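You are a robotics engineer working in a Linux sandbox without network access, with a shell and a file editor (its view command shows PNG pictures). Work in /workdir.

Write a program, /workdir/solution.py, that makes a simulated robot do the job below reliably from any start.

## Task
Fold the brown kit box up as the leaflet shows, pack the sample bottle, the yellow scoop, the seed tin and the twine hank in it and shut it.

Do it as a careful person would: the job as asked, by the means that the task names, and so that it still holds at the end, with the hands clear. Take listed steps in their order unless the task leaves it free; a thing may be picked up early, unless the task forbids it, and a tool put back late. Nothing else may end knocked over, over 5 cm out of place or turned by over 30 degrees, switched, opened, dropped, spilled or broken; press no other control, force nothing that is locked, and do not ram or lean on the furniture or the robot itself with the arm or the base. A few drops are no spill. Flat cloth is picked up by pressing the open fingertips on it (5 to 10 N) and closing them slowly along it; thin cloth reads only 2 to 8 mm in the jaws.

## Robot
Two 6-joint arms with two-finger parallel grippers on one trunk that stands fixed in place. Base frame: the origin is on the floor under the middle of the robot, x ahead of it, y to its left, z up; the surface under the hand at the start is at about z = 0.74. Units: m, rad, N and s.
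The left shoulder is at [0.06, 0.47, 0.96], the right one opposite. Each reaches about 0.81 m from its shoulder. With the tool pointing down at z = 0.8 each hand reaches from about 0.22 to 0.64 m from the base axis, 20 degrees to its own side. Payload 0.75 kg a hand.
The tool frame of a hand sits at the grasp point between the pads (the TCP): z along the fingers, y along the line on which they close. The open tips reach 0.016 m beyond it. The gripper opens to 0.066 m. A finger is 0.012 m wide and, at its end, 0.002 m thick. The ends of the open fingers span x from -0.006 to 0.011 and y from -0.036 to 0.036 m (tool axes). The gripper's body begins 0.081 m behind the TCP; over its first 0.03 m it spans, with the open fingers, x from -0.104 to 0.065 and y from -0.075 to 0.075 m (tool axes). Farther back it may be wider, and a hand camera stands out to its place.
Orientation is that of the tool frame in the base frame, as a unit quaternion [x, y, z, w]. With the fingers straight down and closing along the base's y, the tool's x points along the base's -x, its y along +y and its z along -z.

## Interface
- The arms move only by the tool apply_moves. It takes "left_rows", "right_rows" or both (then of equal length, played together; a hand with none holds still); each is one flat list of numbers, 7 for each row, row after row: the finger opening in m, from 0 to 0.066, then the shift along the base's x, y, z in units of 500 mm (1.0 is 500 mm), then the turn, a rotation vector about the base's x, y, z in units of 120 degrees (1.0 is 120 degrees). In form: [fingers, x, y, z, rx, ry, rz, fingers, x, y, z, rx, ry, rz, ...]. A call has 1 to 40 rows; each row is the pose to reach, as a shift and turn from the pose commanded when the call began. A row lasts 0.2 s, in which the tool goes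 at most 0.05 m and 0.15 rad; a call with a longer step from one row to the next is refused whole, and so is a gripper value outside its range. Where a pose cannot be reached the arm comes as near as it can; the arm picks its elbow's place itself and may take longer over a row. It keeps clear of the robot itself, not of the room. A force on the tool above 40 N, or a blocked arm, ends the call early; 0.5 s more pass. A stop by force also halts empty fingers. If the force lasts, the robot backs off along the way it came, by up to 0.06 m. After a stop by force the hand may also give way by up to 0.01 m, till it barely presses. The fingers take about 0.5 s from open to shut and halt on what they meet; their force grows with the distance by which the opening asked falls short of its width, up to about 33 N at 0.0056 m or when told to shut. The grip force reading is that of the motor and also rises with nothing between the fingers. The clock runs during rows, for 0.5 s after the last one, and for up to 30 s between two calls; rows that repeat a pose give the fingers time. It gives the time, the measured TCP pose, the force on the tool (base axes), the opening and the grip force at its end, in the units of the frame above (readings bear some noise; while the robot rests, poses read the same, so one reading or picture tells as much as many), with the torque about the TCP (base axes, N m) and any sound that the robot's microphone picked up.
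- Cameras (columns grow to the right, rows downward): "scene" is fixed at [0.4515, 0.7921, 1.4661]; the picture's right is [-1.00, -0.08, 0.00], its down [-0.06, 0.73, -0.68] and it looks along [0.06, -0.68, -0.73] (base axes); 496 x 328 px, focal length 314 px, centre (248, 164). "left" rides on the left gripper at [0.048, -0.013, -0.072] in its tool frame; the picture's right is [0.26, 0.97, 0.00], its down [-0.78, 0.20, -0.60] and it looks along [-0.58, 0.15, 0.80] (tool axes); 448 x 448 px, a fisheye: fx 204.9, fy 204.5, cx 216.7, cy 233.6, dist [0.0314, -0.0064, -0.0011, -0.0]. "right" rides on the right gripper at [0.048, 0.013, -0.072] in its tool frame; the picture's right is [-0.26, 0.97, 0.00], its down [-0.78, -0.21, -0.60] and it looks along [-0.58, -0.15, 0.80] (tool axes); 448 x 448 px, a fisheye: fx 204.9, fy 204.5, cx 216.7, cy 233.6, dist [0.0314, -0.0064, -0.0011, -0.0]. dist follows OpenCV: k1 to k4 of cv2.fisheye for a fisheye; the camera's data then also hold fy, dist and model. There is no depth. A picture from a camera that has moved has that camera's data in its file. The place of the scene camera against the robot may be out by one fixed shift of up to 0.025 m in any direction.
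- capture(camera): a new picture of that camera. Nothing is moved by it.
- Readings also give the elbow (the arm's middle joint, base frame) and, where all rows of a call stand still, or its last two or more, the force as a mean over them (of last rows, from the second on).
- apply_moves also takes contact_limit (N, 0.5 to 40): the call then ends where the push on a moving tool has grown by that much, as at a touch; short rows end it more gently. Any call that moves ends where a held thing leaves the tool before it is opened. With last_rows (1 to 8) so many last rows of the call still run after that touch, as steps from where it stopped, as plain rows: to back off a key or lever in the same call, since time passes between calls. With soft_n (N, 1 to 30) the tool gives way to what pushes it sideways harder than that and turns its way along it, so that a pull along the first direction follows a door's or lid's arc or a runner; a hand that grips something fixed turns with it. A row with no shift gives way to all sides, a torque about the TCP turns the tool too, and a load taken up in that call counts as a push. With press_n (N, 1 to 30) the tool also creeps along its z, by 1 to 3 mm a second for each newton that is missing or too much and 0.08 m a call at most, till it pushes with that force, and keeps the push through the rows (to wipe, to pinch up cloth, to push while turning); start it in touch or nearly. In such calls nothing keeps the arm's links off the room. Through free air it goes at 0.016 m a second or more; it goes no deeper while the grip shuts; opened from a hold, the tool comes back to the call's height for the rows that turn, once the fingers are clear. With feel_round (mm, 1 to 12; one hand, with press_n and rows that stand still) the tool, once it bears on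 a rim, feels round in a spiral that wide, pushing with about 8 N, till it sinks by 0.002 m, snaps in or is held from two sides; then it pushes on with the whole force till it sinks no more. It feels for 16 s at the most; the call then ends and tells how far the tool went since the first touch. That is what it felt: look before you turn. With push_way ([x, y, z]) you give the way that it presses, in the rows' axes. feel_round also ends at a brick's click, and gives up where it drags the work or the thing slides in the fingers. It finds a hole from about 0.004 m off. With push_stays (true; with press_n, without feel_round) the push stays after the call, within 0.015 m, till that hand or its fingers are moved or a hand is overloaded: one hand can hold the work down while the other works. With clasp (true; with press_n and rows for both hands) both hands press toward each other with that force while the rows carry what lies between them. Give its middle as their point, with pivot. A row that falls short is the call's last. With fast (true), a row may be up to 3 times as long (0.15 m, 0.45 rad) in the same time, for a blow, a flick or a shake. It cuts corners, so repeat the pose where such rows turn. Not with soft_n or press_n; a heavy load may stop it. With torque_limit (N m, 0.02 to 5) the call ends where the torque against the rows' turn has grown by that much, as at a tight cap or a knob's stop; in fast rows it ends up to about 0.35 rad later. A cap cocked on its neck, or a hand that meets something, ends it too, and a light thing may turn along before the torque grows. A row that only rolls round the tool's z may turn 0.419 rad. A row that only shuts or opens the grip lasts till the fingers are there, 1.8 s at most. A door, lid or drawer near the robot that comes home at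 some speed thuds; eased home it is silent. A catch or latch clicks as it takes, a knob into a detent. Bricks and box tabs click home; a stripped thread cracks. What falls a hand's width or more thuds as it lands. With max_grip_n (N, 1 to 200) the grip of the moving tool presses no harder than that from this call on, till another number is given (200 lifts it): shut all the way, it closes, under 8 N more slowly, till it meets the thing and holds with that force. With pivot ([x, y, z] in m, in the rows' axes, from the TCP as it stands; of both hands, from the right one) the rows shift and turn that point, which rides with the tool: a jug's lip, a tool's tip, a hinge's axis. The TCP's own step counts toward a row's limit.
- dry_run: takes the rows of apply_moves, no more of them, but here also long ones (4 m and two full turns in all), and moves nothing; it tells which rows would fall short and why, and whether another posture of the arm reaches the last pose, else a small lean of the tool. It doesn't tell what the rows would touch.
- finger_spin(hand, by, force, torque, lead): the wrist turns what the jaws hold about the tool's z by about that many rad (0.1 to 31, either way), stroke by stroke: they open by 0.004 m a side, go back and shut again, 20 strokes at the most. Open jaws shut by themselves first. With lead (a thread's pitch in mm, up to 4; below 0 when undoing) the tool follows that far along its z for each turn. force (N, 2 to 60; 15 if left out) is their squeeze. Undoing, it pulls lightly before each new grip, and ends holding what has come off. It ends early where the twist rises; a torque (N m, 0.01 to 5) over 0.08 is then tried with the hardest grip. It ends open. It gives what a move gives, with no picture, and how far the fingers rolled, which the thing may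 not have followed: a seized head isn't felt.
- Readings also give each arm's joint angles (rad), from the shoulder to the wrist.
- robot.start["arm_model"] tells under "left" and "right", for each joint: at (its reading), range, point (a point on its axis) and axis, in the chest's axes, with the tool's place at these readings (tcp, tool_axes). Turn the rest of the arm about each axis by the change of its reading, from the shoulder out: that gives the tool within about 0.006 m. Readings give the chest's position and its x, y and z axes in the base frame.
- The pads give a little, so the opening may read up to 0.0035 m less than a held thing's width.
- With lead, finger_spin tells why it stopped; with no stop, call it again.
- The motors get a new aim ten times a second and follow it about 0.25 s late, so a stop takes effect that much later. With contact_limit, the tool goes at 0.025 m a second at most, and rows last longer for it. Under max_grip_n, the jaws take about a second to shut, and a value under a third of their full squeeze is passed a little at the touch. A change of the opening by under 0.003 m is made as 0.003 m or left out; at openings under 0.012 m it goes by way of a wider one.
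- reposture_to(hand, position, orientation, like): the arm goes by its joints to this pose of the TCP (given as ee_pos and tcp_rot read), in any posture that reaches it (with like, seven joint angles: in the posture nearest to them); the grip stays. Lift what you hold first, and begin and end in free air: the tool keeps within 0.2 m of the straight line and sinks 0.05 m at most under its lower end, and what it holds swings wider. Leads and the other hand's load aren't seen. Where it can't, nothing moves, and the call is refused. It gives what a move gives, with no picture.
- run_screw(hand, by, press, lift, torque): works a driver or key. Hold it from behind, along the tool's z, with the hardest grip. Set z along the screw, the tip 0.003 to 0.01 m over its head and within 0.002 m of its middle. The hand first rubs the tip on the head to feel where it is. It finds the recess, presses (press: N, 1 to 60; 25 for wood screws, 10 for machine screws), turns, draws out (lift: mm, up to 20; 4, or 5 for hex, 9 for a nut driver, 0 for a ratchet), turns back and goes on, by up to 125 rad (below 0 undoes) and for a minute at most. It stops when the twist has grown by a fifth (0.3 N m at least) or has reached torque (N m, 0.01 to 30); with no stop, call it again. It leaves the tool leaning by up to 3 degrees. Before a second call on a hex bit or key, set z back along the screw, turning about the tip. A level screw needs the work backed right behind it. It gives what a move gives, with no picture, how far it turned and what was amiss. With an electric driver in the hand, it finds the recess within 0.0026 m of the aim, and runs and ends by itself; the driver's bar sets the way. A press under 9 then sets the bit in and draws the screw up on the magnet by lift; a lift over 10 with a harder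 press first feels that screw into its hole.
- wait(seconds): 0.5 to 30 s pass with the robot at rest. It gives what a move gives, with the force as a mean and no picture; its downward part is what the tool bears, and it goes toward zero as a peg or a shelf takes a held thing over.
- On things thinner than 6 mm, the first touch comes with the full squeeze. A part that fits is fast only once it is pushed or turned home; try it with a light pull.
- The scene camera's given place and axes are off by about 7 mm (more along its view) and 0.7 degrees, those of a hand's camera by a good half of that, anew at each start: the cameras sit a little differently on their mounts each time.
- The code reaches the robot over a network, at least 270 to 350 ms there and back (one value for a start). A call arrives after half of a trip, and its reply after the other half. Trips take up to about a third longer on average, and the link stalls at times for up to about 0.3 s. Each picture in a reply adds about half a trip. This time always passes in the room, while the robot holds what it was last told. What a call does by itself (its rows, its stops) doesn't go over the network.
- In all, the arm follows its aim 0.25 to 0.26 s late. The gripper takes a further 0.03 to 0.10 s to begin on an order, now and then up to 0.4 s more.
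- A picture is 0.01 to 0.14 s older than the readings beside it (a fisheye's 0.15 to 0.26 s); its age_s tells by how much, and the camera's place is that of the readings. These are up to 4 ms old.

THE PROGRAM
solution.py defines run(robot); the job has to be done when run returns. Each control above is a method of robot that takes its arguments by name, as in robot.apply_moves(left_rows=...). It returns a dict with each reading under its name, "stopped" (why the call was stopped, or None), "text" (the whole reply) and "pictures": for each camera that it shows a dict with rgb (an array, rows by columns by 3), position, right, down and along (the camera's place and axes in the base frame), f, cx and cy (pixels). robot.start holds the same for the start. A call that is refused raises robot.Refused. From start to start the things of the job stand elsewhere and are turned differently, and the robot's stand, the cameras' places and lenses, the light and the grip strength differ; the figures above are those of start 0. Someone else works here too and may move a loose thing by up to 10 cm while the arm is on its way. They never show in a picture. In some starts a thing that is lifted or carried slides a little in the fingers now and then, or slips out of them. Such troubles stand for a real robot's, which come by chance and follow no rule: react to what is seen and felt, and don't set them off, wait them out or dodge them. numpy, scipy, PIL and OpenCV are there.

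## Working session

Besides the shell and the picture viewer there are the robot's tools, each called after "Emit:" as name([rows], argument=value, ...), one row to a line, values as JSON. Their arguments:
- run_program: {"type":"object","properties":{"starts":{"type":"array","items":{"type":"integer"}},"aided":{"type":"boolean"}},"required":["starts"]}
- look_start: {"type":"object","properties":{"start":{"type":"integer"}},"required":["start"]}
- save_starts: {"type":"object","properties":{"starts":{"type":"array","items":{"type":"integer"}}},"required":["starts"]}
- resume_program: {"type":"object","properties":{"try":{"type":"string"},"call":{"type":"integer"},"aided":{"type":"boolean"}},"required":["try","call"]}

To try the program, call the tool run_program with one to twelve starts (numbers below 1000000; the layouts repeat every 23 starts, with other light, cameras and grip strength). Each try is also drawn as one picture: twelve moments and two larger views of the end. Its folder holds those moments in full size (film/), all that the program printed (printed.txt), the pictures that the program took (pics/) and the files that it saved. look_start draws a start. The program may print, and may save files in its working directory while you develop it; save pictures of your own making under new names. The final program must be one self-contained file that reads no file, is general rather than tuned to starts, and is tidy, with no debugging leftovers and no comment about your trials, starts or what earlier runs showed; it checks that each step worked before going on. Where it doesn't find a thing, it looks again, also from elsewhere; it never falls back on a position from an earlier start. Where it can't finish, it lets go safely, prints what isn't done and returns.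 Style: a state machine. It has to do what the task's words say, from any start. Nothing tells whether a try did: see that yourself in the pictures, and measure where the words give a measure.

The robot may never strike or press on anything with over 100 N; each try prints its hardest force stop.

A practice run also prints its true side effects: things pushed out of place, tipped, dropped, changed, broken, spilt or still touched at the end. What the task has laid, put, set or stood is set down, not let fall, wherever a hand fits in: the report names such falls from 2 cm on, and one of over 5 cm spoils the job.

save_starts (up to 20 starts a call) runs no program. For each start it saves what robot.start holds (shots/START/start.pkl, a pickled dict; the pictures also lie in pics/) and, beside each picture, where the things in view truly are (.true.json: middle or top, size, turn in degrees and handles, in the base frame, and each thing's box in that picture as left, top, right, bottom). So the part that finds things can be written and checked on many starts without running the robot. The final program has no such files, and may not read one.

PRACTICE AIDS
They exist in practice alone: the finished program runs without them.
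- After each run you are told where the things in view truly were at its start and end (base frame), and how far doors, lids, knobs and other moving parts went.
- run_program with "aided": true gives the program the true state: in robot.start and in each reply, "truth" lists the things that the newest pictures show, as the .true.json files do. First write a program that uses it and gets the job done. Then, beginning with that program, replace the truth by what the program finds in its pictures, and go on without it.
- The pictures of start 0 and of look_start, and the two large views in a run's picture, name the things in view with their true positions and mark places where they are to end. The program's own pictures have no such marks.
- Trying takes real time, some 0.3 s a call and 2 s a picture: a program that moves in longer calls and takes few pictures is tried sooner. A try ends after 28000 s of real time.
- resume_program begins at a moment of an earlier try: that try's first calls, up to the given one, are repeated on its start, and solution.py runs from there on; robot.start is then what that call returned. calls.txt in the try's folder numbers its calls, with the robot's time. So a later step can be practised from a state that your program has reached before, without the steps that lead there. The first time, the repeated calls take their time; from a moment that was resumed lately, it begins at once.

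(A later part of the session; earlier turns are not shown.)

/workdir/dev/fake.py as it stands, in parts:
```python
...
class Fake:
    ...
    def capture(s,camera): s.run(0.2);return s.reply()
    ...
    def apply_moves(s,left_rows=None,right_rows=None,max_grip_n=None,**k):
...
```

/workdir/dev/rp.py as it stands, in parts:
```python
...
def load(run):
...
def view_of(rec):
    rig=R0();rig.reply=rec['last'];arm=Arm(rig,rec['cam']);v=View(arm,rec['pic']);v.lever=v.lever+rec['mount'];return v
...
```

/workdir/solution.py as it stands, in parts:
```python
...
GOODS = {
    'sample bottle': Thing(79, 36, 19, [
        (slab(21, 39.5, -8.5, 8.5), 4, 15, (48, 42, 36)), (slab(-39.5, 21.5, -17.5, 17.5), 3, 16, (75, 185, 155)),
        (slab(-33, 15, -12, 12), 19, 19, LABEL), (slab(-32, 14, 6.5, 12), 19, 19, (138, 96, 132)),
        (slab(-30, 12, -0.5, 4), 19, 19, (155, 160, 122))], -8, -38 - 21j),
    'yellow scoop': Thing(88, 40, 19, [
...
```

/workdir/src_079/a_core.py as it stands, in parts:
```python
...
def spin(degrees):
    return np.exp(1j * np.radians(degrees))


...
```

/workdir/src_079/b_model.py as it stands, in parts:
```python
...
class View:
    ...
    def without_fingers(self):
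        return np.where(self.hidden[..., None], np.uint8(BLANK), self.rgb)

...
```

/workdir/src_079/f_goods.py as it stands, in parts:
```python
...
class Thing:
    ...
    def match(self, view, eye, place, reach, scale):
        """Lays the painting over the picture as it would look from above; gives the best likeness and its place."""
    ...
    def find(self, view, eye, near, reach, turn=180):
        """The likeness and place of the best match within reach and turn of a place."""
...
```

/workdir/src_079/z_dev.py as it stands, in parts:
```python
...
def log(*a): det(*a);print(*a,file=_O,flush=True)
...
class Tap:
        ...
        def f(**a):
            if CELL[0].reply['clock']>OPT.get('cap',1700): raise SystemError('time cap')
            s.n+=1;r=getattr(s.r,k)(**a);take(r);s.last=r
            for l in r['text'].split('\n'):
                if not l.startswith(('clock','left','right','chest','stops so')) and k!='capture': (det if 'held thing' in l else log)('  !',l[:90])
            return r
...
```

```bash
cd /workdir && cat src/z_dev.py | cut -c1-260
```

```text
# ---- dev shim
import pickle,sys,time,traceback
np.set_printoptions(precision=1,suppress=True,linewidth=200)
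_O=open('out.txt','w');_D=open('det.txt','w');LOG=[];TRUE={};SAID={};OPT={}
def det(*a,**k): print(*a,file=_D,flush=True,**k)
def log(*a): det(*a);print(*a,file=_O,flush=True)
TR={'front':'front wall','top':'wall top','inner':'inner wall','back':'back wall','lid':'lid','flap':'lid flap',**{n:n.replace('wing','lid wing') for n in PANELS if ' ' in n}}
def short(k): return ''.join(w[0] for w in k.split()) if ' ' in k else {'front':'F','top':'T','inner':'I','back':'B','lid':'L'}.get(k,k)
def take(r):
    names=[t['name'] for t in r.get('truth') or []]
    for t in r.get('truth') or []: TRUE[t['name'].replace('brown kit box ','')]=t
    if 'brown kit box' not in names and 'brown kit box inside top' in names:
        t=TRUE['inside top'];y=np.radians(t['yaw']);TRUE['brown kit box']=dict(centre=[t['centre'][0]+0.0015*np.sin(y),t['centre'][1]-0.0015*np.cos(y),0],yaw=t['yaw'],tilt=t.get('tilt',0))
class Tap:
    def __init__(s,r): s.r=r;s.n=0;s.start=r.start;s.Refused=r.Refused;take(r.start)
    def __getattr__(s,k):
        def f(**a):
            if CELL[0].reply['clock']>OPT.get('cap',1700): raise SystemError('time cap')
            s.n+=1;r=getattr(s.r,k)(**a);take(r);s.last=r
            for l in r['text'].split('\n'):
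                if not l.startswith(('clock','left','right','chest','stops so')) and k!='capture': (det if 'held thing' in l else log)('  !',l[:90])
            return r
        return f
def who(): return next(f.name for f in traceback.extract_stack()[::-1] if f.name not in('who','go','move','_move','look','glance','_observe','observe','travel','approach','_w'))
_view=Cell.view
def _v(s,arm):
    v=_view(s,arm);v.rec=dict(cam=arm.name,pic=v.lens,last={k:x for k,x in s.reply.items() if k not in('pictures','truth','text')},truth=s.robot.last.get('truth'),tag=who(),mount=s.mounts[arm],n=s.robot.n);LOG.append(v.rec);return v
Cell.view=_v
_obs=Box.observe
def truth(): return {k:TRUE[w]['now'] for k,w in TR.items() if w in TRUE}
def _observe(s,views,search,rocking=False):
    rec=views[0].rec;rec.update(tag=who(),x0=s.x.copy(),P0=s.P.copy(),doubts=dict(s.doubts),search=search,rocking=rocking,count=len(views),seen={a.name:p for a,p in s.seen_from.items()});t0=time.process_time();msg=''
    try: _obs(s,views,search,rocking)
    except Lost: msg='LOST';raise
    finally:
        rec['x']=s.x.copy();now=truth();b=TRUE.get('brown kit box');e=''
        if b:
            d=s.centre-complex(*b['centre'][:2])*1000;e=f"d{d.real:.0f},{d.imag:.0f},{wrap(s.yaw-b['yaw']):.0f} t{b['tilt']}"
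        else: now={k:s[k] for k in TR}
        ch=[f'{short(k)}={a:.0f}'+(f'({s[k]-a:+.0f})' if abs(s[k]-a)>3.5 else '') for k,a in now.items() if abs(a-SAID.get(k,0))>2.5 or abs(s[k]-a)>6];SAID.update(now)
        det(f" #{len(LOG)-1} {rec['tag']} {msg} {s.centre.real:.0f},{s.centre.imag:.0f},{wrap(s.yaw):.0f} {e}",*ch,f'{time.process_time()-t0:.1f}s')
Box.observe=_observe
_mv=Rig.move
def _move(s,paths,**k):
    try: _mv(s,paths,**k)
    finally:
        for a in paths:
            if who() in OPT.get('quiet',()): continue
            tips=[s.box.local(p) for p in a.fingertips()];e=a.pose()[0]-a.aim.p
            det(f"   c{s.robot.n} {who()} {a.name[0]}",*[f'{t[0]:.0f},{t[1]:.0f},{t[2]:.{int(t[2]<5)}f}' for t in tips],f"e{np.linalg.norm(e):.0f} F{np.linalg.norm(a.reading('contact_force')):.0f}/{a.reading('contact_force')[2]:.0f} g{a.gap:.1f}/{a.aim.grip:.0
Rig.move=_move
def wrapped(owner,name):
    f=getattr(owner,name) if owner else globals()[name]
    def _w(*a,**k):
        c=CELL[0];t0=c.reply['clock'];n0=c.robot.n;before=dict(SAID);msg=''
        try: return f(*a,**k)
        except Trouble as t: msg=f'TROUBLE {t}'[:60];raise
        finally:
            what=getattr(a[0],'name','') or ' '.join(x for x in a[1:] if isinstance(x,str))
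            if name in('fold_up','press_flat'): r=a[0].cut.origin-c.left.shoulder;what+=f' psi{abs(wrap(bearing(r)-bearing(a[0].cut.out))):.0f} r{np.hypot(*r[:2]):.0f}'
            if name in('squeeze','tuck','press','land','back_up'): before={k:x for k,x in before.items() if k not in('back','lid','flap')}
            if name=='put': msg+=inbox() if c.box.centre is not None and job_in_box(a) else ''
            if name=='squeeze': what+=f' {a[1]:.0f},{a[2]:.0f} p{a[0].push:.1f}'
            if name=='put': what+=' '+a[2].name[0]+str(tuple(a[3])).replace(' ','')
            if c.robot.n>n0 or msg: (det if name in('squeeze','hold_down','search') and not msg else log)(f"{name} {what} c{n0} t{t0:.0f}+{c.reply['clock']-t0:.0f}",*[f'{short(k)}={x:.0f}'+(f'({c.box[k]-x:+.0f})' if abs(c.box[k]-x)>3.5 else '') for k,x in SAID
    setattr(owner,name,_w) if owner else globals().__setitem__(name,_w)
for o,n in ((Pinch,'fold_up'),(Pinch,'press_flat'),(Pinch,'curl'),(None,'turn_ear'),(RollOver,'roll'),(None,'press_ridge'),(Cell,'carry'),(Cell,'drag'),(Cell,'hold_down'),(Cell,'survey'),(Packer,'put'),(Packer,'search'),(None,'raise_back'),(Shutting,'push_over
_rec=Job.recover
def _recover(s,t): log('RECOVER',str(t)[:50]);return _rec(s,t)
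Job.recover=_recover
CELL=[]
def good_err(name,place):
    t=TRUE.get(name)
    if not t: return ''
    d=(place.centre-complex(*t['centre'][:2])*1000);return f"d{d.real:.0f},{d.imag:.0f},{wrap(place.yaw-t['yaw']):.0f} z{t['centre'][2]*1000:.0f} t{t.get('tilt')}"
_find=Thing.find
def _w(s,view,eye,near,reach,turn=180):
    l,p=_find(s,view,eye,near,reach,turn);name=next((n for n,g in GOODS.items() if g is s),'goods board')
    view.rec.setdefault('finds',[]).append((name,eye,tuple(near),reach,turn,l,tuple(p)));det(f" #{len(LOG)-1} {who()} {name[-6:]} {l:.2f} {p.centre.real:.0f},{p.centre.imag:.0f},{p.yaw:.0f},{p.floor:.0f} r{reach}",good_err(name,p));return l,p
Thing.find=_w
def inbox():
    b=TRUE.get('brown kit box');out=[]
    for n in GOODS:
        if n in TRUE and b:
            t=TRUE[n];d=(complex(*t['centre'][:2])-complex(*b['centre'][:2]))*1000/spin(b['yaw']);out.append(f"{n[-4:]}:{d.real:.0f},{d.imag:.0f},{t['centre'][2]*1000-740:.0f},{wrap(2*(t['yaw']-b['yaw']))/2:.0f}")
    return ' '.join(out)
def job_in_box(a): return a[1] in a[0].places and a[0].places[a[1]].floor==TABLE+THICK
def setup(job): pass
def run(robot):
    job=Job(Tap(robot));CELL.append(job.cell)
    try: setup(job);job.run()
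    except SystemError as e: log('ABORT',e)
    except Exception: log(traceback.format_exc()[-700:])
    log('end',f"t{job.cell.reply['clock']:.0f}",*[f'{short(k)}={x:.0f}' for k,x in SAID.items() if abs(x)>3],inbox())
    for r in LOG: r['pic']=dict(r['pic'],rgb=cv2.imencode('.jpg',r['pic']['rgb'][...,::-1],[1,95,cv2.IMWRITE_JPEG_SAMPLING_FACTOR,cv2.IMWRITE_JPEG_SAMPLING_FACTOR_444])[1])
    pickle.dump(LOG,open('log.pkl','wb'))
```

```bash
cd /workdir && sed -n '391,399p;412,427p;447,454p;484,490p;536,542p;556,600p' runs/079_start65/det.txt | cut -c1-130
```

```text
   c372 put l -29,-40,64 -29,-5,64 e2 F16/-4 g35.6/0/8 
 #92 put  383,211,-16 d0,-2,-0 t0 0.1s
 #93 slid bottle 0.47 340,198,524,801 r16 d0,-1,-0 z808 t0
   c375 put l -30,-38,31 -30,-2,31 e1 F6/4 g35.6/0/9 
   c376 put l -30,-37,9 -30,-2,9 e4 F15/14 g35.6/0/9 
   c377 put l -28,-53,84 -28,13,84 e2 F9/-8 g66.0/66/0 
put sample bottle l(0,180,0) c371 t862+15 ttle:-38,-21,12,-1 coop:293,-306,19,42  tin:263,-445,19,42 hank:346,-372,19,42
 #94 move_one  383,210,-16 d1,-2,-1 t0 0.1s
 #95 spot bottle 0.83 341,201,523,743 r30 d1,-1,-1 z752 t0
   c392 rise r 52,-221,155 -11,-204,155 e1 F7/-7 g65.7/66/0 
   c394 hover l -12,-205,73 52,-221,73 e4 F7/5 g66.0/66/0 
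 #98 spot ed tin 0.76 347,2,60,740 r35 d1,1,0 z749 t0
   c396 pick l -10,-201,5 54,-218,5 e1 F4/4 g66.0/66/0 
   c397 pick l 1,-203,2.6 43,-214,2.5 e2 F6/2 g42.9/0/9 
   c398 pick l 1,-204,60 42,-215,60 e4 F9/-8 g42.9/0/9 
   c399 put l -46,11,63 -46,54,63 e2 F14/-5 g42.9/0/9 
 #99 put  383,210,-16 d1,-2,-1 t0 0.1s
 #100 slid ed tin 0.51 350,252,525,798 r16 d3,-2,0 z809 t0
   c402 put l -48,10,31 -48,53,31 e1 F6/4 g42.9/0/9 
   c403 put l -48,10,5 -48,53,6 e1 F11/10 g42.9/0/9 
   c404 put l -48,-2,83 -48,64,82 e1 F9/-9 g66.0/66/0 B35 mv-1,4
put seed tin l(0,180,0) c398 t927+14 ttle:-35,-40,12,2 coop:305,-299,19,44  tin:-46,28,12,0 hank:360,-364,19,44
 #101 move_one  383,213,-17 d1,-3,-0 t0 flap=45(-6) rw=86(-6) 0.1s
 #102 spot ed tin 0.76 348,254,523,743 r30 d2,-2,0 z752 t0
   c407 rise l -47,-6,149 -48,59,149 e1 F9/-9 g66.0/66/0 
 #107 slid  scoop 0.70 431,230,522,801 r16 d1,-1,1 z809 t0
   c429 put l 63,12,33 63,48,33 e2 F6/4 g36.0/0/9 
   c430 put l 65,12,8 65,48,8 e4 F9/8 g36.0/0/9 
   c431 put l 62,-2,82 62,64,83 e2 F8/-8 g66.0/66/0 mv1,2
put yellow scoop l(0,180,0) c425 t991+14 ttle:-36,-39,12,1 coop:45,26,12,-4  tin:-46,28,12,0 hank:346,-378,19,42
 #108 move_one  384,216,-16 d0,-2,-1 t0 flap=45(-7) rw=86(-6) 0.1s
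 #109 spot  scoop 0.90 435,231,520,743 r30 d1,-1,-1 z752 t0
   c434 rise l 62,-8,150 64,58,151 e2 F8/-8 g66.0/66/0 
 #118 spot  scoop 0.83 438,233,524,743 r30 d3,-1,-0 z752 t0
 #118 spot ed tin 0.82 348,255,524,743 r30 d1,-1,-1 z752 t0
 #118 spot e hank 0.89 427,182,346,743 r30 d3,-2,-179 z752 t0
   c464 hover l -28,-72,71 -29,-6,72 e2 F6/5 g66.0/66/0 
 #119 spot bottle 0.78 340,187,526,743 r35 d1,-1,-0 z752 t0
  ! stopped in row 7 (left hand): the force on the tool passed its limit at 49 N (the readings
   c466 pick l -20,-70,46 -21,-25,45 e0 F5/5 g44.9/45/0 T95 I84 mv7,-4
 #130 spot bottle 0.80 349,150,169,743 r35 d1,-1,0 z752 t0
   c510 pick l -22,-54,23 -22,-10,22 e17 F25/24 g44.2/45/0 mv1,-7
   c511 pick l -22,-53,23 -22,-18,22 e17 F21/21 g34.7/0/9 
   c512 pick l -28,-36,66 -28,-21,66 e2 F7/-7 g14.9/0/0 
RECOVER the sample bottle is not in the jaws
   c513 rise l -29,-48,143 -28,-11,143 e1 F8/-8 g37.3/37/0 
   c514 rise r 32,-516,211 20,-452,211 e4 F13/1 g65.3/66/0 
   c528 hover l -31,-63,71 -30,3,71 e2 F5/5 g66.0/66/0 
 #135 spot bottle 0.81 350,144,170,743 r35 d1,-0,0 z752 t0
   c530 pick l -24,-52,11 -25,-6,11 e5 F9/8 g45.2/45/0 mv-1,-10
   c531 pick l -26,-46,7 -26,-11,7 e2 F5/4 g35.3/0/10 
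   c532 pick l -28,-44,64 -28,-9,64 e2 F8/-8 g35.3/0/10 
   c533 put l -30,-38,65 -30,-2,65 e2 F17/-5 g35.3/0/9 
 #136 put  391,165,-9 d2,7,-1 t0 T=95(-10) I=84(+10) flap=44(-8) 0.1s
 #137 slid bottle 0.38 348,154,530,801 r16 d1,-0,-1 z810 t0
   c536 put l -31,-38,33 -31,-3,33 e2 F6/4 g35.3/0/9 
   c537 put l -30,-41,10 -30,-6,10 e6 F13/12 g35.3/0/9 
   c538 put l -31,-55,83 -31,11,83 e1 F8/-8 g66.0/66/0 
put sample bottle l(0,180,0) c532 t1237+11 ttle:-39,-15,12,0 coop:46,34,12,-1  tin:-47,37,12,3 hank:49,-18,12,-1
 #138 move_one  390,158,-9 d1,0,-1 t0 T=95(-10) I=84(+10) flap=44(-8) 0.1s
 #139 spot bottle 0.83 348,149,531,743 r30 d0,-0,-1 z752 t0
   c541 all_in l -5,-33,94 -5,33,94 e1 F14/0 g66.0/66/0 
 #140 all_in  390,158,-9 d1,-0,-1 t0 T=95(-10) I=84(+10) flap=44(-8) 0.1s
 #141 spot bottle 0.87 348,149,530,743 r30 d0,-0,-2 z752 t0
 #141 spot  scoop 0.73 443,186,527,743 r30 d4,1,-4 z752 t0
 #141 spot ed tin 0.19 321,264,529,743 r30 d-27,63,-6 z752 t0
 #141 spot ed tin 0.19 321,265,529,740 r20 d-27,64,-6 z752 t0
 #141 spot e hank 0.86 438,133,349,743 r30 d3,-0,178 z752 t0
   c544 rise l -6,-33,142 -6,33,142 e2 F9/-9 g66.0/66/0 
   c546 overlook r 176,-422,176 138,-368,176 e2 F17/-3 g65.3/66/0 
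 #142 spot ed tin 0.15 595,-147,128,750 r190 d247,-348,-47 z752 t0
   c548 overlook r 157,-393,176 115,-343,176 e2 F17/-2 g65.3/66/0 
 #143 spot ed tin 0.21 634,-257,-183,750 r190 d286,-458,2 z752 t0
   c550 rise r 157,-393,176 115,-342,176 e2 F9/-0 g65.3/66/0 
   c552 overlook l -56,-0,173 -19,54,173 e2 F13/-2 g66.0/66/0 
 #144 spot ed tin 0.56 349,201,-185,743 r190 d1,-0,0 z752 t0
search  c543 t1252+34 
   c554 hover l -45,2,71 -49,68,71 e1 F7/5 g66.0/66/0 
 #145 spot ed tin 0.75 350,201,-185,743 r35 d2,-0,0 z752 t0
   c556 pick l -41,8,16 -45,60,15 e9 F16/16 g52.1/53/0 B15 ls91 lbe83
   c557 pick l -45,15,7 -48,58,7 e0 F7/5 g42.9/0/8 B22 mv-3,5
   c558 pick l -44,16,64 -48,59,64 e1 F8/-8 g42.9/0/9 
   c559 put l -48,12,64 -48,54,64 e2 F11/2 g42.9/0/8 
 #146 put  388,161,-9 d1,-2,-0 t0 T=95(-10) I=84(+10) B=23 flap=44(-9) 0.1s
 #147 slid ed tin 0.42 346,196,532,799 r16 d2,-2,1 z808 t0
   c562 put l -47,10,31 -47,53,31 e0 F5/5 g42.9/0/8 
   c563 put l -46,9,6 -46,52,6 e2 F10/10 g42.9/0/8 
   c564 put l -47,-1,83 -47,65,83 e1 F8/-8 g66.0/66/0 mv-2,4
put seed tin l(0,180,0) c558 t1303+12 B=23 ttle:-37,-28,12,1 coop:46,33,12,0  tin:-50,28,12,0 hank:49,-18,12,0
 #148 move_one  388,163,-10 d2,-4,-0 t0 T=95(-10) I=84(+10) flap=44(-9) 0.1s
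 #149 spot ed tin 0.37 344,201,530,743 r30 d2,-2,-0 z752 t0
   c567 rise l -45,-5,120 -46,61,119 e1 F9/-9 g66.0/66/0 
```

```bash
cd /workdir/dev && cat > t_mv.py <<'E'
from rp import *
import sys
for run in sys.argv[1:]:
    L=pickle.load(open(f'/workdir/runs/{run}/log.pkl','rb'));last={};out=[];B=None
    for i,rec in enumerate(L):
        T={t['name']:t for t in rec['truth']}
        b=T.get('brown kit box inside top');B=b or B
        for n in GOODS:
            if n in T:
                c=complex(*T[n]['centre'][:2])*1000;z=T[n]['centre'][2]*1000
                d=(c-complex(*B['centre'][:2])*1000)/spin(B['yaw'])+1.5j;inb=abs(d.real)<100 and abs(d.imag)<66
                if inb and not b: continue
                if n in last and z<765 and last[n][1]<765 and inb==last[n][3] and (abs(d-last[n][2])>4 if inb else abs(c-last[n][0])>5):
                    out.append(f"{last[n][4]}-{i}{rec['tag']} {n[-4:]} "+(f"in {last[n][2]:.0f}>{d:.0f}" if inb else f"{c-last[n][0]:.0f}"))
                last[n]=(c,z,d,inb,i)
    print(run,'; '.join(out))
E
python t_mv.py $(cd ../runs; ls -d 074* 075* 079*)
```

```text
Traceback (most recent call last):
  File "/workdir/dev/t_mv.py", line 11, in <module>
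    d=(c-complex(*B['centre'][:2])*1000)/spin(B['yaw'])+1.5j;inb=abs(d.real)<100 and abs(d.imag)<66
                  ~^^^^^^^^^^
TypeError: 'NoneType' object is not subscriptable
```

```bash
cd /workdir/dev && sed -i 's/if n in T:/if n in T and B:/' t_mv.py && python t_mv.py $(cd ../runs; ls -d 074* 075* 079*)
```

```text
074_start46 
074_start47 
074_start48 
074_start49 
074_start50 
074_start51 
074_start52 
074_start53 
075_start54 
075_start55 
075_start56 
075_start57 
075_start58 
075_start59 
075_start60 
075_start61 
079_start62 
079_start63 
079_start64 
079_start65 
079_start66 
079_start67 
079_start68 
079_start69 
```

```bash
cd /workdir/dev && python - <<'E'
from rp import *
L=pickle.load(open(f'/workdir/runs/079_start65/log.pkl','rb'))
for i in range(93,104):
    T={t['name']:t for t in L[i]['truth']}
    print(i,L[i]['n'],L[i]['tag'],[(n[-6:],T[n]['centre'],T[n]['yaw']) for n in ('sample bottle','brown kit box inside top','brown kit box') if n in T])
E
```

```text
93 374 _v [('bottle', [0.34, 0.199, 0.808], 164.0), ('it box', [0.383, 0.213, 0.741], -16.0)]
94 378 move_one [('bottle', [0.34, 0.202, 0.752], 164.0), ('it box', [0.382, 0.212, 0.741], -15.0)]
95 379 _v [('bottle', [0.34, 0.202, 0.752], 164.0), ('it box', [0.382, 0.212, 0.741], -15.0)]
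96 383 _v [('bottle', [0.34, 0.202, 0.752], 164.0), ('it box', [0.382, 0.212, 0.741], -15.0)]
97 388 _v [('bottle', [0.34, 0.202, 0.752], 164.0), ('it box', [0.382, 0.212, 0.741], -15.0)]
98 395 _v [('bottle', [0.34, 0.202, 0.752], 164.0), ('it box', [0.382, 0.212, 0.741], -15.0)]
99 400 put [('bottle', [0.34, 0.202, 0.752], 164.0), ('it box', [0.382, 0.212, 0.741], -15.0)]
100 401 _v [('bottle', [0.34, 0.202, 0.752], 164.0), ('it box', [0.382, 0.212, 0.741], -15.0)]
101 405 move_one [('bottle', [0.337, 0.188, 0.752], 165.0), ('it box', [0.382, 0.216, 0.741], -17.0)]
102 406 _v [('bottle', [0.337, 0.188, 0.752], 165.0), ('it box', [0.382, 0.216, 0.741], -17.0)]
103 410 _v [('bottle', [0.337, 0.188, 0.752], 165.0), ('it box', [0.382, 0.216, 0.741], -17.0)]
```

```bash
cd /workdir/dev && sed -i "s/b=T.get('brown kit box inside top');/b=T.get('brown kit box') or T.get('brown kit box inside top');/; s/+1.5j;/;/" t_mv.py && python t_mv.py $(cd ../runs; ls -d 074* 075* 079*) | sed 's/move_one//g'; grep -n -i "finger" fake.py | cut -c1-240 | head
```

```text
074_start46 112-113  tin in -52+24j>-50+35j
074_start47 
074_start48 91-92_v  tin -69-71j; 97-98 ttle in -37-20j>-35-31j; 111-112  tin in -49+27j>-49+43j; 151-152survey ttle in -29-39j>-30-35j; 151-152survey coop in 51+4j>49+21j; 151-152survey hank in 55-33j>56-37j
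074_start49 99-100survey  tin 42-53j; 106-107 ttle in -37-21j>-33-30j; 125-126put  tin in -47+24j>-51+33j; 127-128  tin in -51+33j>-52+39j; 132-133put ttle in -40-15j>-37-22j; 134-135 ttle in -37-22j>-36-29j
074_start50 104-105 ttle in -41-18j>-38-28j
074_start51 102-103  tin in -51+27j>-52+34j; 105-106survey coop -57-36j; 112-113 hank in 46-20j>44-25j
074_start52 
074_start53 
075_start54 
075_start55 108-109  tin in -46+23j>-44+36j
075_start56 99-100 ttle in -34-19j>-31-28j
075_start57 
075_start58 
075_start59 95-96 ttle in -38-15j>-36-28j
075_start60 106-107survey  tin 62+1j; 113-114 ttle in -38-20j>-36-30j
075_start61 96-97 ttle in -41-18j>-39-32j
079_start62 105-106  tin in -45+26j>-45+38j
079_start63 108-109survey ttle -10+0j; 114-115  tin in -47+28j>-47+36j
079_start64 96-97 hank in 45-20j>42-27j; 103-104 ttle in -39-18j>-35-30j
079_start65 78-79survey ttle -4-5j; 100-101 ttle in -38-21j>-35-40j; 114-115 coop in 45+26j>45+31j; 137-138  tin in -46+31j>-47+37j; 145-146put ttle in -39-15j>-38-20j; 147-148 ttle in -38-20j>-37-28j
079_start66 89-90  tin in -48+25j>-47+35j
079_start67 89-90 ttle in -37-19j>-35-31j
079_start68 94-95  tin in -46+24j>-45+38j
079_start69 109-110  tin in -47+28j>-46+34j
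```

```bash
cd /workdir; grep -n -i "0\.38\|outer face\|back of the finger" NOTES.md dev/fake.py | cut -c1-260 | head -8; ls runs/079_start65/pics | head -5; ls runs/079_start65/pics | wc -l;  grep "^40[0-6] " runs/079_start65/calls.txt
```

```text
dev/fake.py:43:            p,R=hands.get(h,(np.array([0.38,0.25*-SG[h],0.95]),DOWN));q=ik(h,p,R);i=m.joint(h+'0');a=m.actuator(h+'0').id
dev/fake.py:147:                        Z[ok]=z[ok];im[ok]=col*(0.62+0.38*abs(N@[0.35,-0.6,0.72]));ID[ok]=g
000_left.json
000_left.png
000_right.json
000_right.png
000_scene.json
328
400 932.2 s capture
401 932.8 s capture
402 935.0 s apply_moves
403 937.4 s apply_moves
404 941.0 s apply_moves
405 941.3 s capture
406 941.9 s capture
```

```bash
cd /workdir && cat > solution.py <<'E'
import numpy as np
def run(robot):
    def show(tag,r):
        T={t['name']:t for t in r['truth']}
        print(tag,r['left_gripper_width'],r['left_grasp_force'],r['left_ee_pos'],r['left_contact_force'],[(n[-6:],T[n]['centre']) for n in ('sample bottle','seed tin','brown kit box') if n in T],r['stopped'])
    def go(tag,rows,**k):
        show(tag,robot.apply_moves(left_rows=[x for g,z in rows for x in (g/1000,0,0,z/500,0,0,0)],**k))
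    show('start',robot.capture(camera='left'))
    go('open',[(16.6,0),(33.3,0),(50,0),(50,0)],max_grip_n=200)
    robot.capture(camera='left')
    go('up',[(50,10),(50,20),(50,30)])
    go('up',[(50,10),(50,20),(50,30)])
E
```

```text
(no output)
```

Emit:
resume_program(try="079_start65", call=403, aided=true)

```text
start 65: the program crashed; ended at 938 s after 1 calls; force stops 1, the hardest at 50 N; side effects: kit seed is still touched; picture: runs/080_start65/film.png
truly, at the start (base frame, m): brown kit box middle [0.451, 0.169, 0.741], turned -36.0 degrees; sample bottle middle [0.491, -0.206, 0.759], turned 27.0 degrees; brown kit box inside top [0.452, 0.171, 0.743], turned -36.0 degrees; yellow scoop middle [0.586, -0.159, 0.759], turned 27.0 degrees; seed tin middle [0.521, -0.286, 0.759], turned 27.0 degrees; twine hank middle [0.62, -0.237, 0.759], turned 27.0 degrees; brown kit box wall top middle [0.384, 0.078, 0.741], turned to -0.0 degrees (shut 90.0, open 0.0); brown kit box inner wall middle [0.369, 0.058, 0.741], turned to -0.0 degrees (shut 90.0, open 0.0); brown kit box left front ear middle [0.298, 0.169, 0.741], turned to -0.0 degrees (shut 90.0, open 0.0); brown kit box front wall middle [0.399, 0.098, 0.741], turned to -0.0 degrees (shut 90.0, open 0.0); goods board middle [0.552, -0.226, 0.748], turned 27.0 degrees; brown kit box left side middle [0.351, 0.242, 0.741], turned to 0.0 degrees (shut 90.0, open 0.0); brown kit box right front ear middle [0.497, 0.024, 0.741], turned to -0.0 degrees (shut 90.0, open 0.0); brown kit box left back ear middle [0.403, 0.313, 0.741], turned to 0.0 degrees (shut 90.0, open 0.0); brown kit box back wall middle [0.503, 0.241, 0.741], turned to -0.0 degrees (shut 90.0, open 0.0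); brown kit box right side middle [0.55, 0.097, 0.741], turned to 0.0 degrees (shut 90.0, open 0.0)
truly, at the end (base frame, m): brown kit box middle [0.382, 0.212, 0.741], turned -15.0 degrees; sample bottle middle [0.34, 0.202, 0.752], turned 164.0 degrees; brown kit box inside top [0.383, 0.214, 0.743], turned -15.0 degrees; yellow scoop middle [0.586, -0.159, 0.759], turned 27.0 degrees; seed tin middle [0.346, 0.253, 0.752], turned 164.0 degrees; twine hank middle [0.62, -0.237, 0.759], turned 27.0 degrees; brown kit box left back ear middle [0.325, 0.296, 0.763], turned to 84.1 degrees (shut 90.0, open 0.0); brown kit box left side middle [0.284, 0.239, 0.763], turned to 89.2 degrees (shut 90.0, open 0.0); brown kit box back wall middle [0.405, 0.293, 0.754], turned to 35.7 degrees (shut 90.0, open 0.0); brown kit box left front ear middle [0.293, 0.171, 0.763], turned to 89.5 degrees (shut 90.0, open 0.0); brown kit box inner wall middle [0.366, 0.155, 0.764], turned to 93.9 degrees (shut 90.0, open 0.0); brown kit box wall top middle [0.365, 0.151, 0.785], turned to 85.1 degrees (shut 90.0, open 0.0); brown kit box front wall middle [0.364, 0.148, 0.763], turned to 89.3 degrees (shut 90.0, open 0.0); brown kit box right back ear middle [0.473, 0.254, 0.763], turned to 86.3 degrees (shut 90.0, open 0.0); brown kit box lid middle [0.422, 0.358, 0.803], turned to 0.0 degrees (shut 90.0, open 0.0); brown kit box left lid wing middle [0.327, 0.377, 0.817], turned to 90.6 degrees (shut 90.0, open 0.0)
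truly, parts that move: brown kit box wall top turns from 90 (shut) to 0 (open) degrees: -0 at the start, -0 to 127.4 on the way, 85.1 at the end; brown kit box inner wall turns from 90 (shut) to 0 (open) degrees: -0 at the start, -0.1 to 109.5 on the way, 93.9 at the end; brown kit box left front ear turns from 90 (shut) to 0 (open) degrees: -0 at the start, -39.9 to 159.6 on the way, 89.5 at the end; brown kit box front wall turns from 90 (shut) to 0 (open) degrees: -0 at the start, -0 to 90.8 on the way, 89.3 at the end; brown kit box left side turns from 90 (shut) to 0 (open) degrees: 0 at the start, 0 to 152.4 on the way, 89.2 at the end; brown kit box right front ear turns from 90 (shut) to 0 (open) degrees: -0 at the start, -76.2 to 158.8 on the way, 89.6 at the end; brown kit box left back ear turns from 90 (shut) to 0 (open) degrees: 0 at the start, -40.3 to 158.6 on the way, 84.1 at the end; brown kit box back wall turns from 90 (shut) to 0 (open) degrees: -0 at the start, -1.4 to 36.9 on the way, 35.7 at the end
Traceback (most recent call last):
  File "solution.py", line 8, in run
    show('start',robot.capture(camera='left'))
    ~~~~^^^^^^^^^^^^^^^^^^^^^^^^^^^^^^^^^^^^^^
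  File "solution.py", line 5, in show
    print(tag,r['left_gripper_width'],r['left_grasp_force'],r['left_ee_pos'],r['left_contact_force'],[(n[-6:],T[n]['centre']) for n in ('sample bottle','seed tin','brown kit box') if n in T],r['stopped'])
              ~^^^^^^^^^^^^^^^^^^^^^^
KeyError: 'left_gripper_width'
```

```bash
cd /workdir && sed -i "s/show('start',robot.capture(camera='left'))/robot.capture(camera='left')/" solution.py
```

```text
(no output)
```

Emit:
resume_program(try="079_start65", call=403, aided=true)

```text
start 65: the program ran to its end; ended at 944 s after 5 calls; force stops 0; side effects: none; picture: runs/081_start65/film.png
truly, at the start (base frame, m): brown kit box middle [0.451, 0.169, 0.741], turned -36.0 degrees; sample bottle middle [0.491, -0.206, 0.759], turned 27.0 degrees; brown kit box inside top [0.452, 0.171, 0.743], turned -36.0 degrees; yellow scoop middle [0.586, -0.159, 0.759], turned 27.0 degrees; seed tin middle [0.521, -0.286, 0.759], turned 27.0 degrees; twine hank middle [0.62, -0.237, 0.759], turned 27.0 degrees; brown kit box wall top middle [0.384, 0.078, 0.741], turned to -0.0 degrees (shut 90.0, open 0.0); brown kit box inner wall middle [0.369, 0.058, 0.741], turned to -0.0 degrees (shut 90.0, open 0.0); brown kit box left front ear middle [0.298, 0.169, 0.741], turned to -0.0 degrees (shut 90.0, open 0.0); brown kit box front wall middle [0.399, 0.098, 0.741], turned to -0.0 degrees (shut 90.0, open 0.0); goods board middle [0.552, -0.226, 0.748], turned 27.0 degrees; brown kit box left side middle [0.351, 0.242, 0.741], turned to 0.0 degrees (shut 90.0, open 0.0); brown kit box right front ear middle [0.497, 0.024, 0.741], turned to -0.0 degrees (shut 90.0, open 0.0); brown kit box left back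 ear middle [0.403, 0.313, 0.741], turned to 0.0 degrees (shut 90.0, open 0.0); brown kit box back wall middle [0.503, 0.241, 0.741], turned to -0.0 degrees (shut 90.0, open 0.0); brown kit box right side middle [0.55, 0.097, 0.741], turned to 0.0 degrees (shut 90.0, open 0.0)
truly, at the end (base frame, m): brown kit box middle [0.382, 0.218, 0.741], turned -16.0 degrees; sample bottle middle [0.338, 0.199, 0.752], turned 165.0 degrees; brown kit box inside top [0.382, 0.22, 0.743], turned -16.0 degrees; yellow scoop middle [0.586, -0.159, 0.759], turned 27.0 degrees; seed tin middle [0.345, 0.258, 0.752], turned 164.0 degrees; twine hank middle [0.62, -0.237, 0.759], turned 27.0 degrees; brown kit box left back ear middle [0.325, 0.302, 0.763], turned to 83.9 degrees (shut 90.0, open 0.0); brown kit box left side middle [0.284, 0.246, 0.763], turned to 89.2 degrees (shut 90.0, open 0.0); brown kit box back wall middle [0.405, 0.3, 0.754], turned to 34.5 degrees (shut 90.0, open 0.0); brown kit box left front ear middle [0.293, 0.177, 0.763], turned to 89.5 degrees (shut 90.0, open 0.0); brown kit box wall top middle [0.365, 0.157, 0.785], turned to 85.1 degrees (shut 90.0, open 0.0); brown kit box inner wall middle [0.366, 0.161, 0.764], turned to 93.9 degrees (shut 90.0, open 0.0); brown kit box front wall middle [0.364, 0.154, 0.763], turned to 89.3 degrees (shut 90.0, open 0.0); brown kit box left lid wing middle [0.328, 0.385, 0.815], turned to 90.6 degrees (shut 90.0, open 0.0); brown kit box lid middle [0.423, 0.365, 0.801], turned to -0.0 degrees (shut 90.0, open 0.0); brown kit box right back ear middle [0.473, 0.26, 0.763], turned to 86.2 degrees (shut 90.0, open 0.0)
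truly, parts that move: brown kit box wall top turns from 90 (shut) to 0 (open) degrees: -0 at the start, -0 to 85.1 on the way, 85.1 at the end; brown kit box inner wall turns from 90 (shut) to 0 (open) degrees: -0 at the start, -0 to 93.9 on the way, 93.9 at the end; brown kit box left front ear turns from 90 (shut) to 0 (open) degrees: -0 at the start, -0 to 89.5 on the way, 89.5 at the end; brown kit box front wall turns from 90 (shut) to 0 (open) degrees: -0 at the start, -0 to 89.3 on the way, 89.3 at the end; brown kit box left side turns from 90 (shut) to 0 (open) degrees: 0 at the start, 0 to 89.2 on the way, 89.2 at the end; brown kit box right front ear turns from 90 (shut) to 0 (open) degrees: -0 at the start, -0 to -0 on the way, -0 at the end; brown kit box left back ear turns from 90 (shut) to 0 (open) degrees: 0 at the start, 0 to 84.1 on the way, 83.9 at the end; brown kit box back wall turns from 90 (shut) to 0 (open) degrees: -0 at the start, -0 to 35.7 on the way, 34.5 at the end
open 0.0502 0.0 [0.3484, 0.2548, 0.762] [1.2, -2.0, -0.1] [('bottle', [0.339, 0.198, 0.752]), ('ed tin', [0.346, 0.257, 0.752]), ('it box', [0.383, 0.217, 0.741])] None
up 0.0502 0.0 [0.3427, 0.2584, 0.7772] [4.3, -3.2, -8.3] [('bottle', [0.338, 0.199, 0.752]), ('ed tin', [0.345, 0.258, 0.752]), ('it box', [0.382, 0.218, 0.741])] None
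up 0.0502 0.1 [0.3403, 0.2601, 0.8051] [-1.8, 0.8, -8.0] [('bottle', [0.338, 0.199, 0.752]), ('ed tin', [0.345, 0.258, 0.752]), ('it box', [0.382, 0.218, 0.741])] None
```

```bash
cd /workdir/dev && cat show.py | head -20; python - <<'E'
from rp import *
L=load('079_start65')
cv2.imwrite('/workdir/v/a.png',np.vstack([np.hstack([L[i]['pic']['rgb'][...,::-1] for i in r]) for r in ((83,141),(149,102))]))
E
```

```text
# show.py run:i ... : pictures with the tracker's state (red) and the truth (green)
from rp import *
ims=[];C={}
for a in sys.argv[1:]:
    run,i=a.split(':');L=C.setdefault(run,None) or load(run);C[run]=L;rec=L[int(i)];v=view_of(rec);b=Box();x=rec['x'] if rec.get('x') is not None else [r for r in L[:int(i)] if 'x' in r][-1]['x']
    im=draw(v,b,x,1.5,(0,0,255));xt=x.copy()
    for k,t in rec['ang'].items(): xt[6+NUMBER[k]]=t
    im=draw(v,b,xt,1.5,(0,255,0),im);cv2.putText(im,a[4:]+' '+rec['tag'],(5,20),0,0.6,(255,255,255),2);ims.append(im[40:560,60:620])
while len(ims)%2: ims.append(ims[0]*0)
cv2.imwrite('/workdir/v/a.png',np.vstack([np.hstack(ims[i:i+2]) for i in range(0,len(ims),2)]))
```

View /workdir/v/a.png

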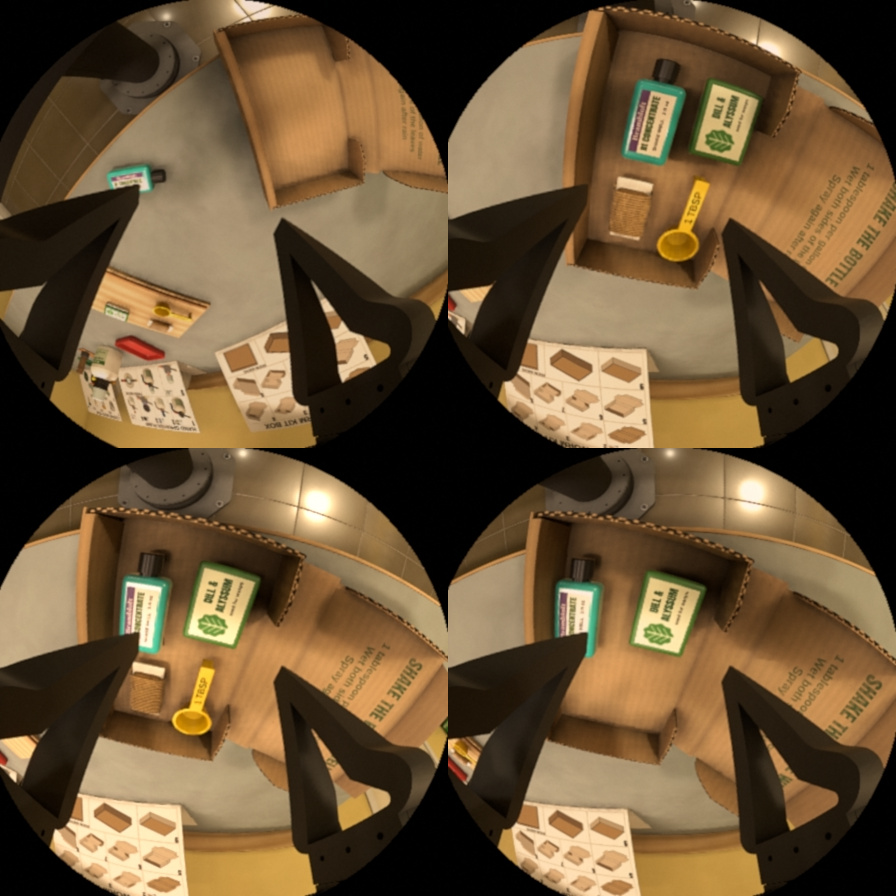

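```bash
cd /workdir && sed -n '1,75p' src/b_model.py; cd dev;  python - <<'E'
from rp import *
L=load('079_start65')
cv2.imwrite('/workdir/v/a.png',np.hstack([view_of(L[i]).without_fingers[...,::-1] for i in (141,149)]))
E
```

```text
# ------------------------------------------------------------------------------------------------ pictures
BLANK = (195, 175, 140)  # a colour between the table's and the board's, for what a picture does not show


def sample(image, pixels, order=1, outside=0):
    return map_coordinates(image, [pixels[..., 1], pixels[..., 0]], order=order, cval=outside)


class View:
    """A picture of a hand's fisheye camera, with the joints that its arm read and its place on the tool."""

    def __init__(self, arm, picture):
        self.arm, self.lens, self.rgb = arm, picture, picture['rgb']
        self.q = arm.read_joints()
        p, R = arm.forward(self.q)
        self.lever = R.T @ (np.array(picture['position']) * 1000 - p)
        self.axes = R.T @ np.array([picture['right'], picture['down'], picture['along']]).T
        smooth = cv2.GaussianBlur(self.rgb.astype(np.float32), (0, 0), 0.7)
        self.warm = np.log((smooth[..., 0] + 25) / (smooth[..., 2] + 25))
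        self.light = np.log(smooth.sum(2) + 60)
        smooth = cv2.GaussianBlur(smooth, (0, 0), 1)
        total, red, gripper = smooth.sum(2), np.log((smooth[..., 0] + 10) / (smooth[..., 1] + 10)), np.s_[300:400, 70:380]
        dark = total < np.clip(0.48 * np.percentile(total, 75), 130, 240)
        dark &= red < np.median(red[gripper][total[gripper] <= np.percentile(total[gripper], 30)]) + 0.1
        dark = cv2.dilate(cv2.morphologyEx(np.uint8(dark), cv2.MORPH_OPEN, np.ones((8, 8))), np.ones((6, 6)))
        parts = cv2.connectedComponents(np.pad(dark, 1, constant_values=1))[1]
        self.hidden = np.uint8(parts[1:-1, 1:-1] == parts[0, 0])  # the fingers, and the rim of the lens

    @cached_property
    def without_fingers(self):
        return np.where(self.hidden[..., None], np.uint8(BLANK), self.rgb)

    def project(self, points, camera):
        local = (points - camera[0]) @ camera[1]
        off = np.hypot(local[..., 0], local[..., 1])
        angle, k, lens = np.arctan2(off, local[..., 2]), self.lens['dist'], self.lens
        scale = angle * np.polyval([*k[::-1], 1], angle * angle) / np.maximum(off, 1e-9)
        return local[..., :2] * scale[..., None] * [lens['f'], lens['fy']] + [lens['cx'], lens['cy']]

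    def normals(self, points, along, outward, camera):
        """Where points of edges show, and the edges' outward normals in the picture."""
        pixels = self.project(points, camera)
        normals = unit(self.project(points + along * 0.5, camera) - pixels)[:, ::-1] * [1, -1]
        facing = (normals * (self.project(points + outward * 0.5, camera) - pixels)).sum(1)
        return pixels, normals * np.sign(facing)[:, None]

    def mount_error(self):
        """How far the camera sits off its given place, in the tool's axes, from where the open fingertips show."""
        fingers = np.array([[[1.4, -59.8, 16], [9.8, -33, 16], [-0.4, -33, 16], [-36.4, -46.1, 16]],
                            [[1.7, 68.9, 16], [9.8, 33, 16], [-0.4, 33, 16], [-32.1, 53.8, 16]]])
        edges = []
        for c in fingers * [1, -self.arm.side, 1]:
            c[:, 1] -= np.sign(c[1, 1]) * (OPEN - self.arm.gap) / 2
            for a, b, places in ((c[1], c[0], np.arange(1.5, 12)), (c[1], c[2], np.arange(2, 8.5, 0.6)),
                                 (c[2], c[3], np.arange(2, 14, 1.2))):
                along = unit(b - a)
                out = cross(along, UP) * np.sign(cross(along, UP) @ (a - c.mean(0)))
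                edges += [(a + along * t, along, out) for t in places]
        points, along, out = np.array(edges).transpose(1, 0, 2)
        camera = self.lever, self.axes
        normals = self.normals(points, along, out, camera)[1]
        total = self.rgb.astype(float).sum(2)
        light, total = gaussian_filter(np.log(total + 30), 0.6), gaussian_filter(total, 0.5)
        grid = np.arange(-9, 9.1)
        errors = np.stack(np.meshgrid(grid, grid, grid * 1.6), -1).reshape(-1, 3) @ camera[1].T
        pixels = self.project(points - errors[:, None], camera)
        contrast = sum((sample(light, pixels + d * normals) - sample(light, pixels - d * normals)).clip(-0.5, 0.7)
                       for d in (1, 2.5))
        error, across = errors[contrast.mean(1).argmax()], np.arange(-3, 3.01, 0.25)
        for _ in range(3):
            pixels = self.project(points - error, camera)
            profile = sample(total, pixels[:, None] + normals[:, None] * across[:, None])
            rise = np.gradient(profile, axis=1).clip(0) ** 2 + 1e-9
```

View /workdir/v/a.png

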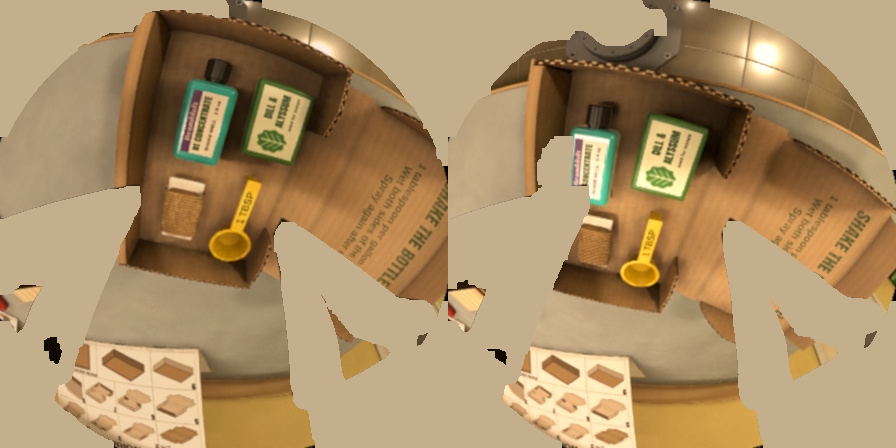

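```bash
cd /workdir/dev;  python - <<'E'
from rp import *
L=load('079_start65');g=GOODS['seed tin']
for i in (102,141,149):
    rec=L[i];v=view_of(rec);f=[f for f in rec['finds'] if f[0]=='seed tin'][0];t=rec['T']['seed tin']
    near=Place(*f[2]);tp=Place(complex(*t['centre'][:2])*1000,t['yaw'],743)
    print(i,near,tp,round(float(f[5]),2),g.find(v,f[1],near,30,12),g.match(v,f[1],tp,6,1.7)[0])
E
```

```text
102 Place(centre=np.complex128(345.89057200094476+252.21085689310308j), yaw=np.float64(524.164742383635), floor=743.0) Place(centre=(346+256j), yaw=163.0, floor=743) 0.76 (np.float64(0.7570643497793068), Place(centre=np.complex128(347.5039352028343+253.58756640312416j), yaw=np.float64(523.164742383635), floor=743.0)) 0.7549199219790335
141 Place(centre=np.complex128(347.8446656025258+254.71361517636126j), yaw=np.float64(524.164742383635), floor=743.0) Place(centre=(348+201j), yaw=175.0, floor=743) 0.19 (np.float64(0.19250521107616148), Place(centre=np.complex128(321.45042407268124+264.2235687275777j), yaw=np.float64(531.164742383635), floor=743.0)) 0.8259967922424503
149 Place(centre=np.complex128(347.05086724255705+199.01117561852072j), yaw=np.float64(530.7502801586629), floor=743.0) Place(centre=(342+203j), yaw=170.0, floor=743) 0.37 (np.float64(0.7677851894156393), Place(centre=np.complex128(344.4315892754006+201.22569335679282j), yaw=np.float64(529.7502801586629), floor=743.0)) 0.768791344879083
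```

```bash
cd /workdir/dev;  python - <<'E'
from rp import *
L=load('079_start65');g=GOODS['seed tin'];rec=L[149]
fs=sorted(glob.glob('/workdir/runs/079_start65/pics/*_left.png'))
f=min(fs[-20:],key=lambda f:np.abs(cv2.imread(f)[...,::-1].astype(int)-rec['pic']['rgb']).mean());print(f,rec['n'])
rec['pic']['rgb']=np.ascontiguousarray(cv2.imread(f)[...,::-1]);v=view_of(rec);F=rec['finds'][0]
print(g.find(v,F[1],Place(*F[2]),30,12))
cv2.imwrite('/workdir/v/a.png',v.without_fingers[...,::-1])
E
```

```text
/workdir/runs/079_start65/pics/627_left.png 566
(np.float64(0.37490728537699025), Place(centre=np.complex128(344.4315892754006+201.22569335679282j), yaw=np.float64(529.7502801586629), floor=743.0))
```

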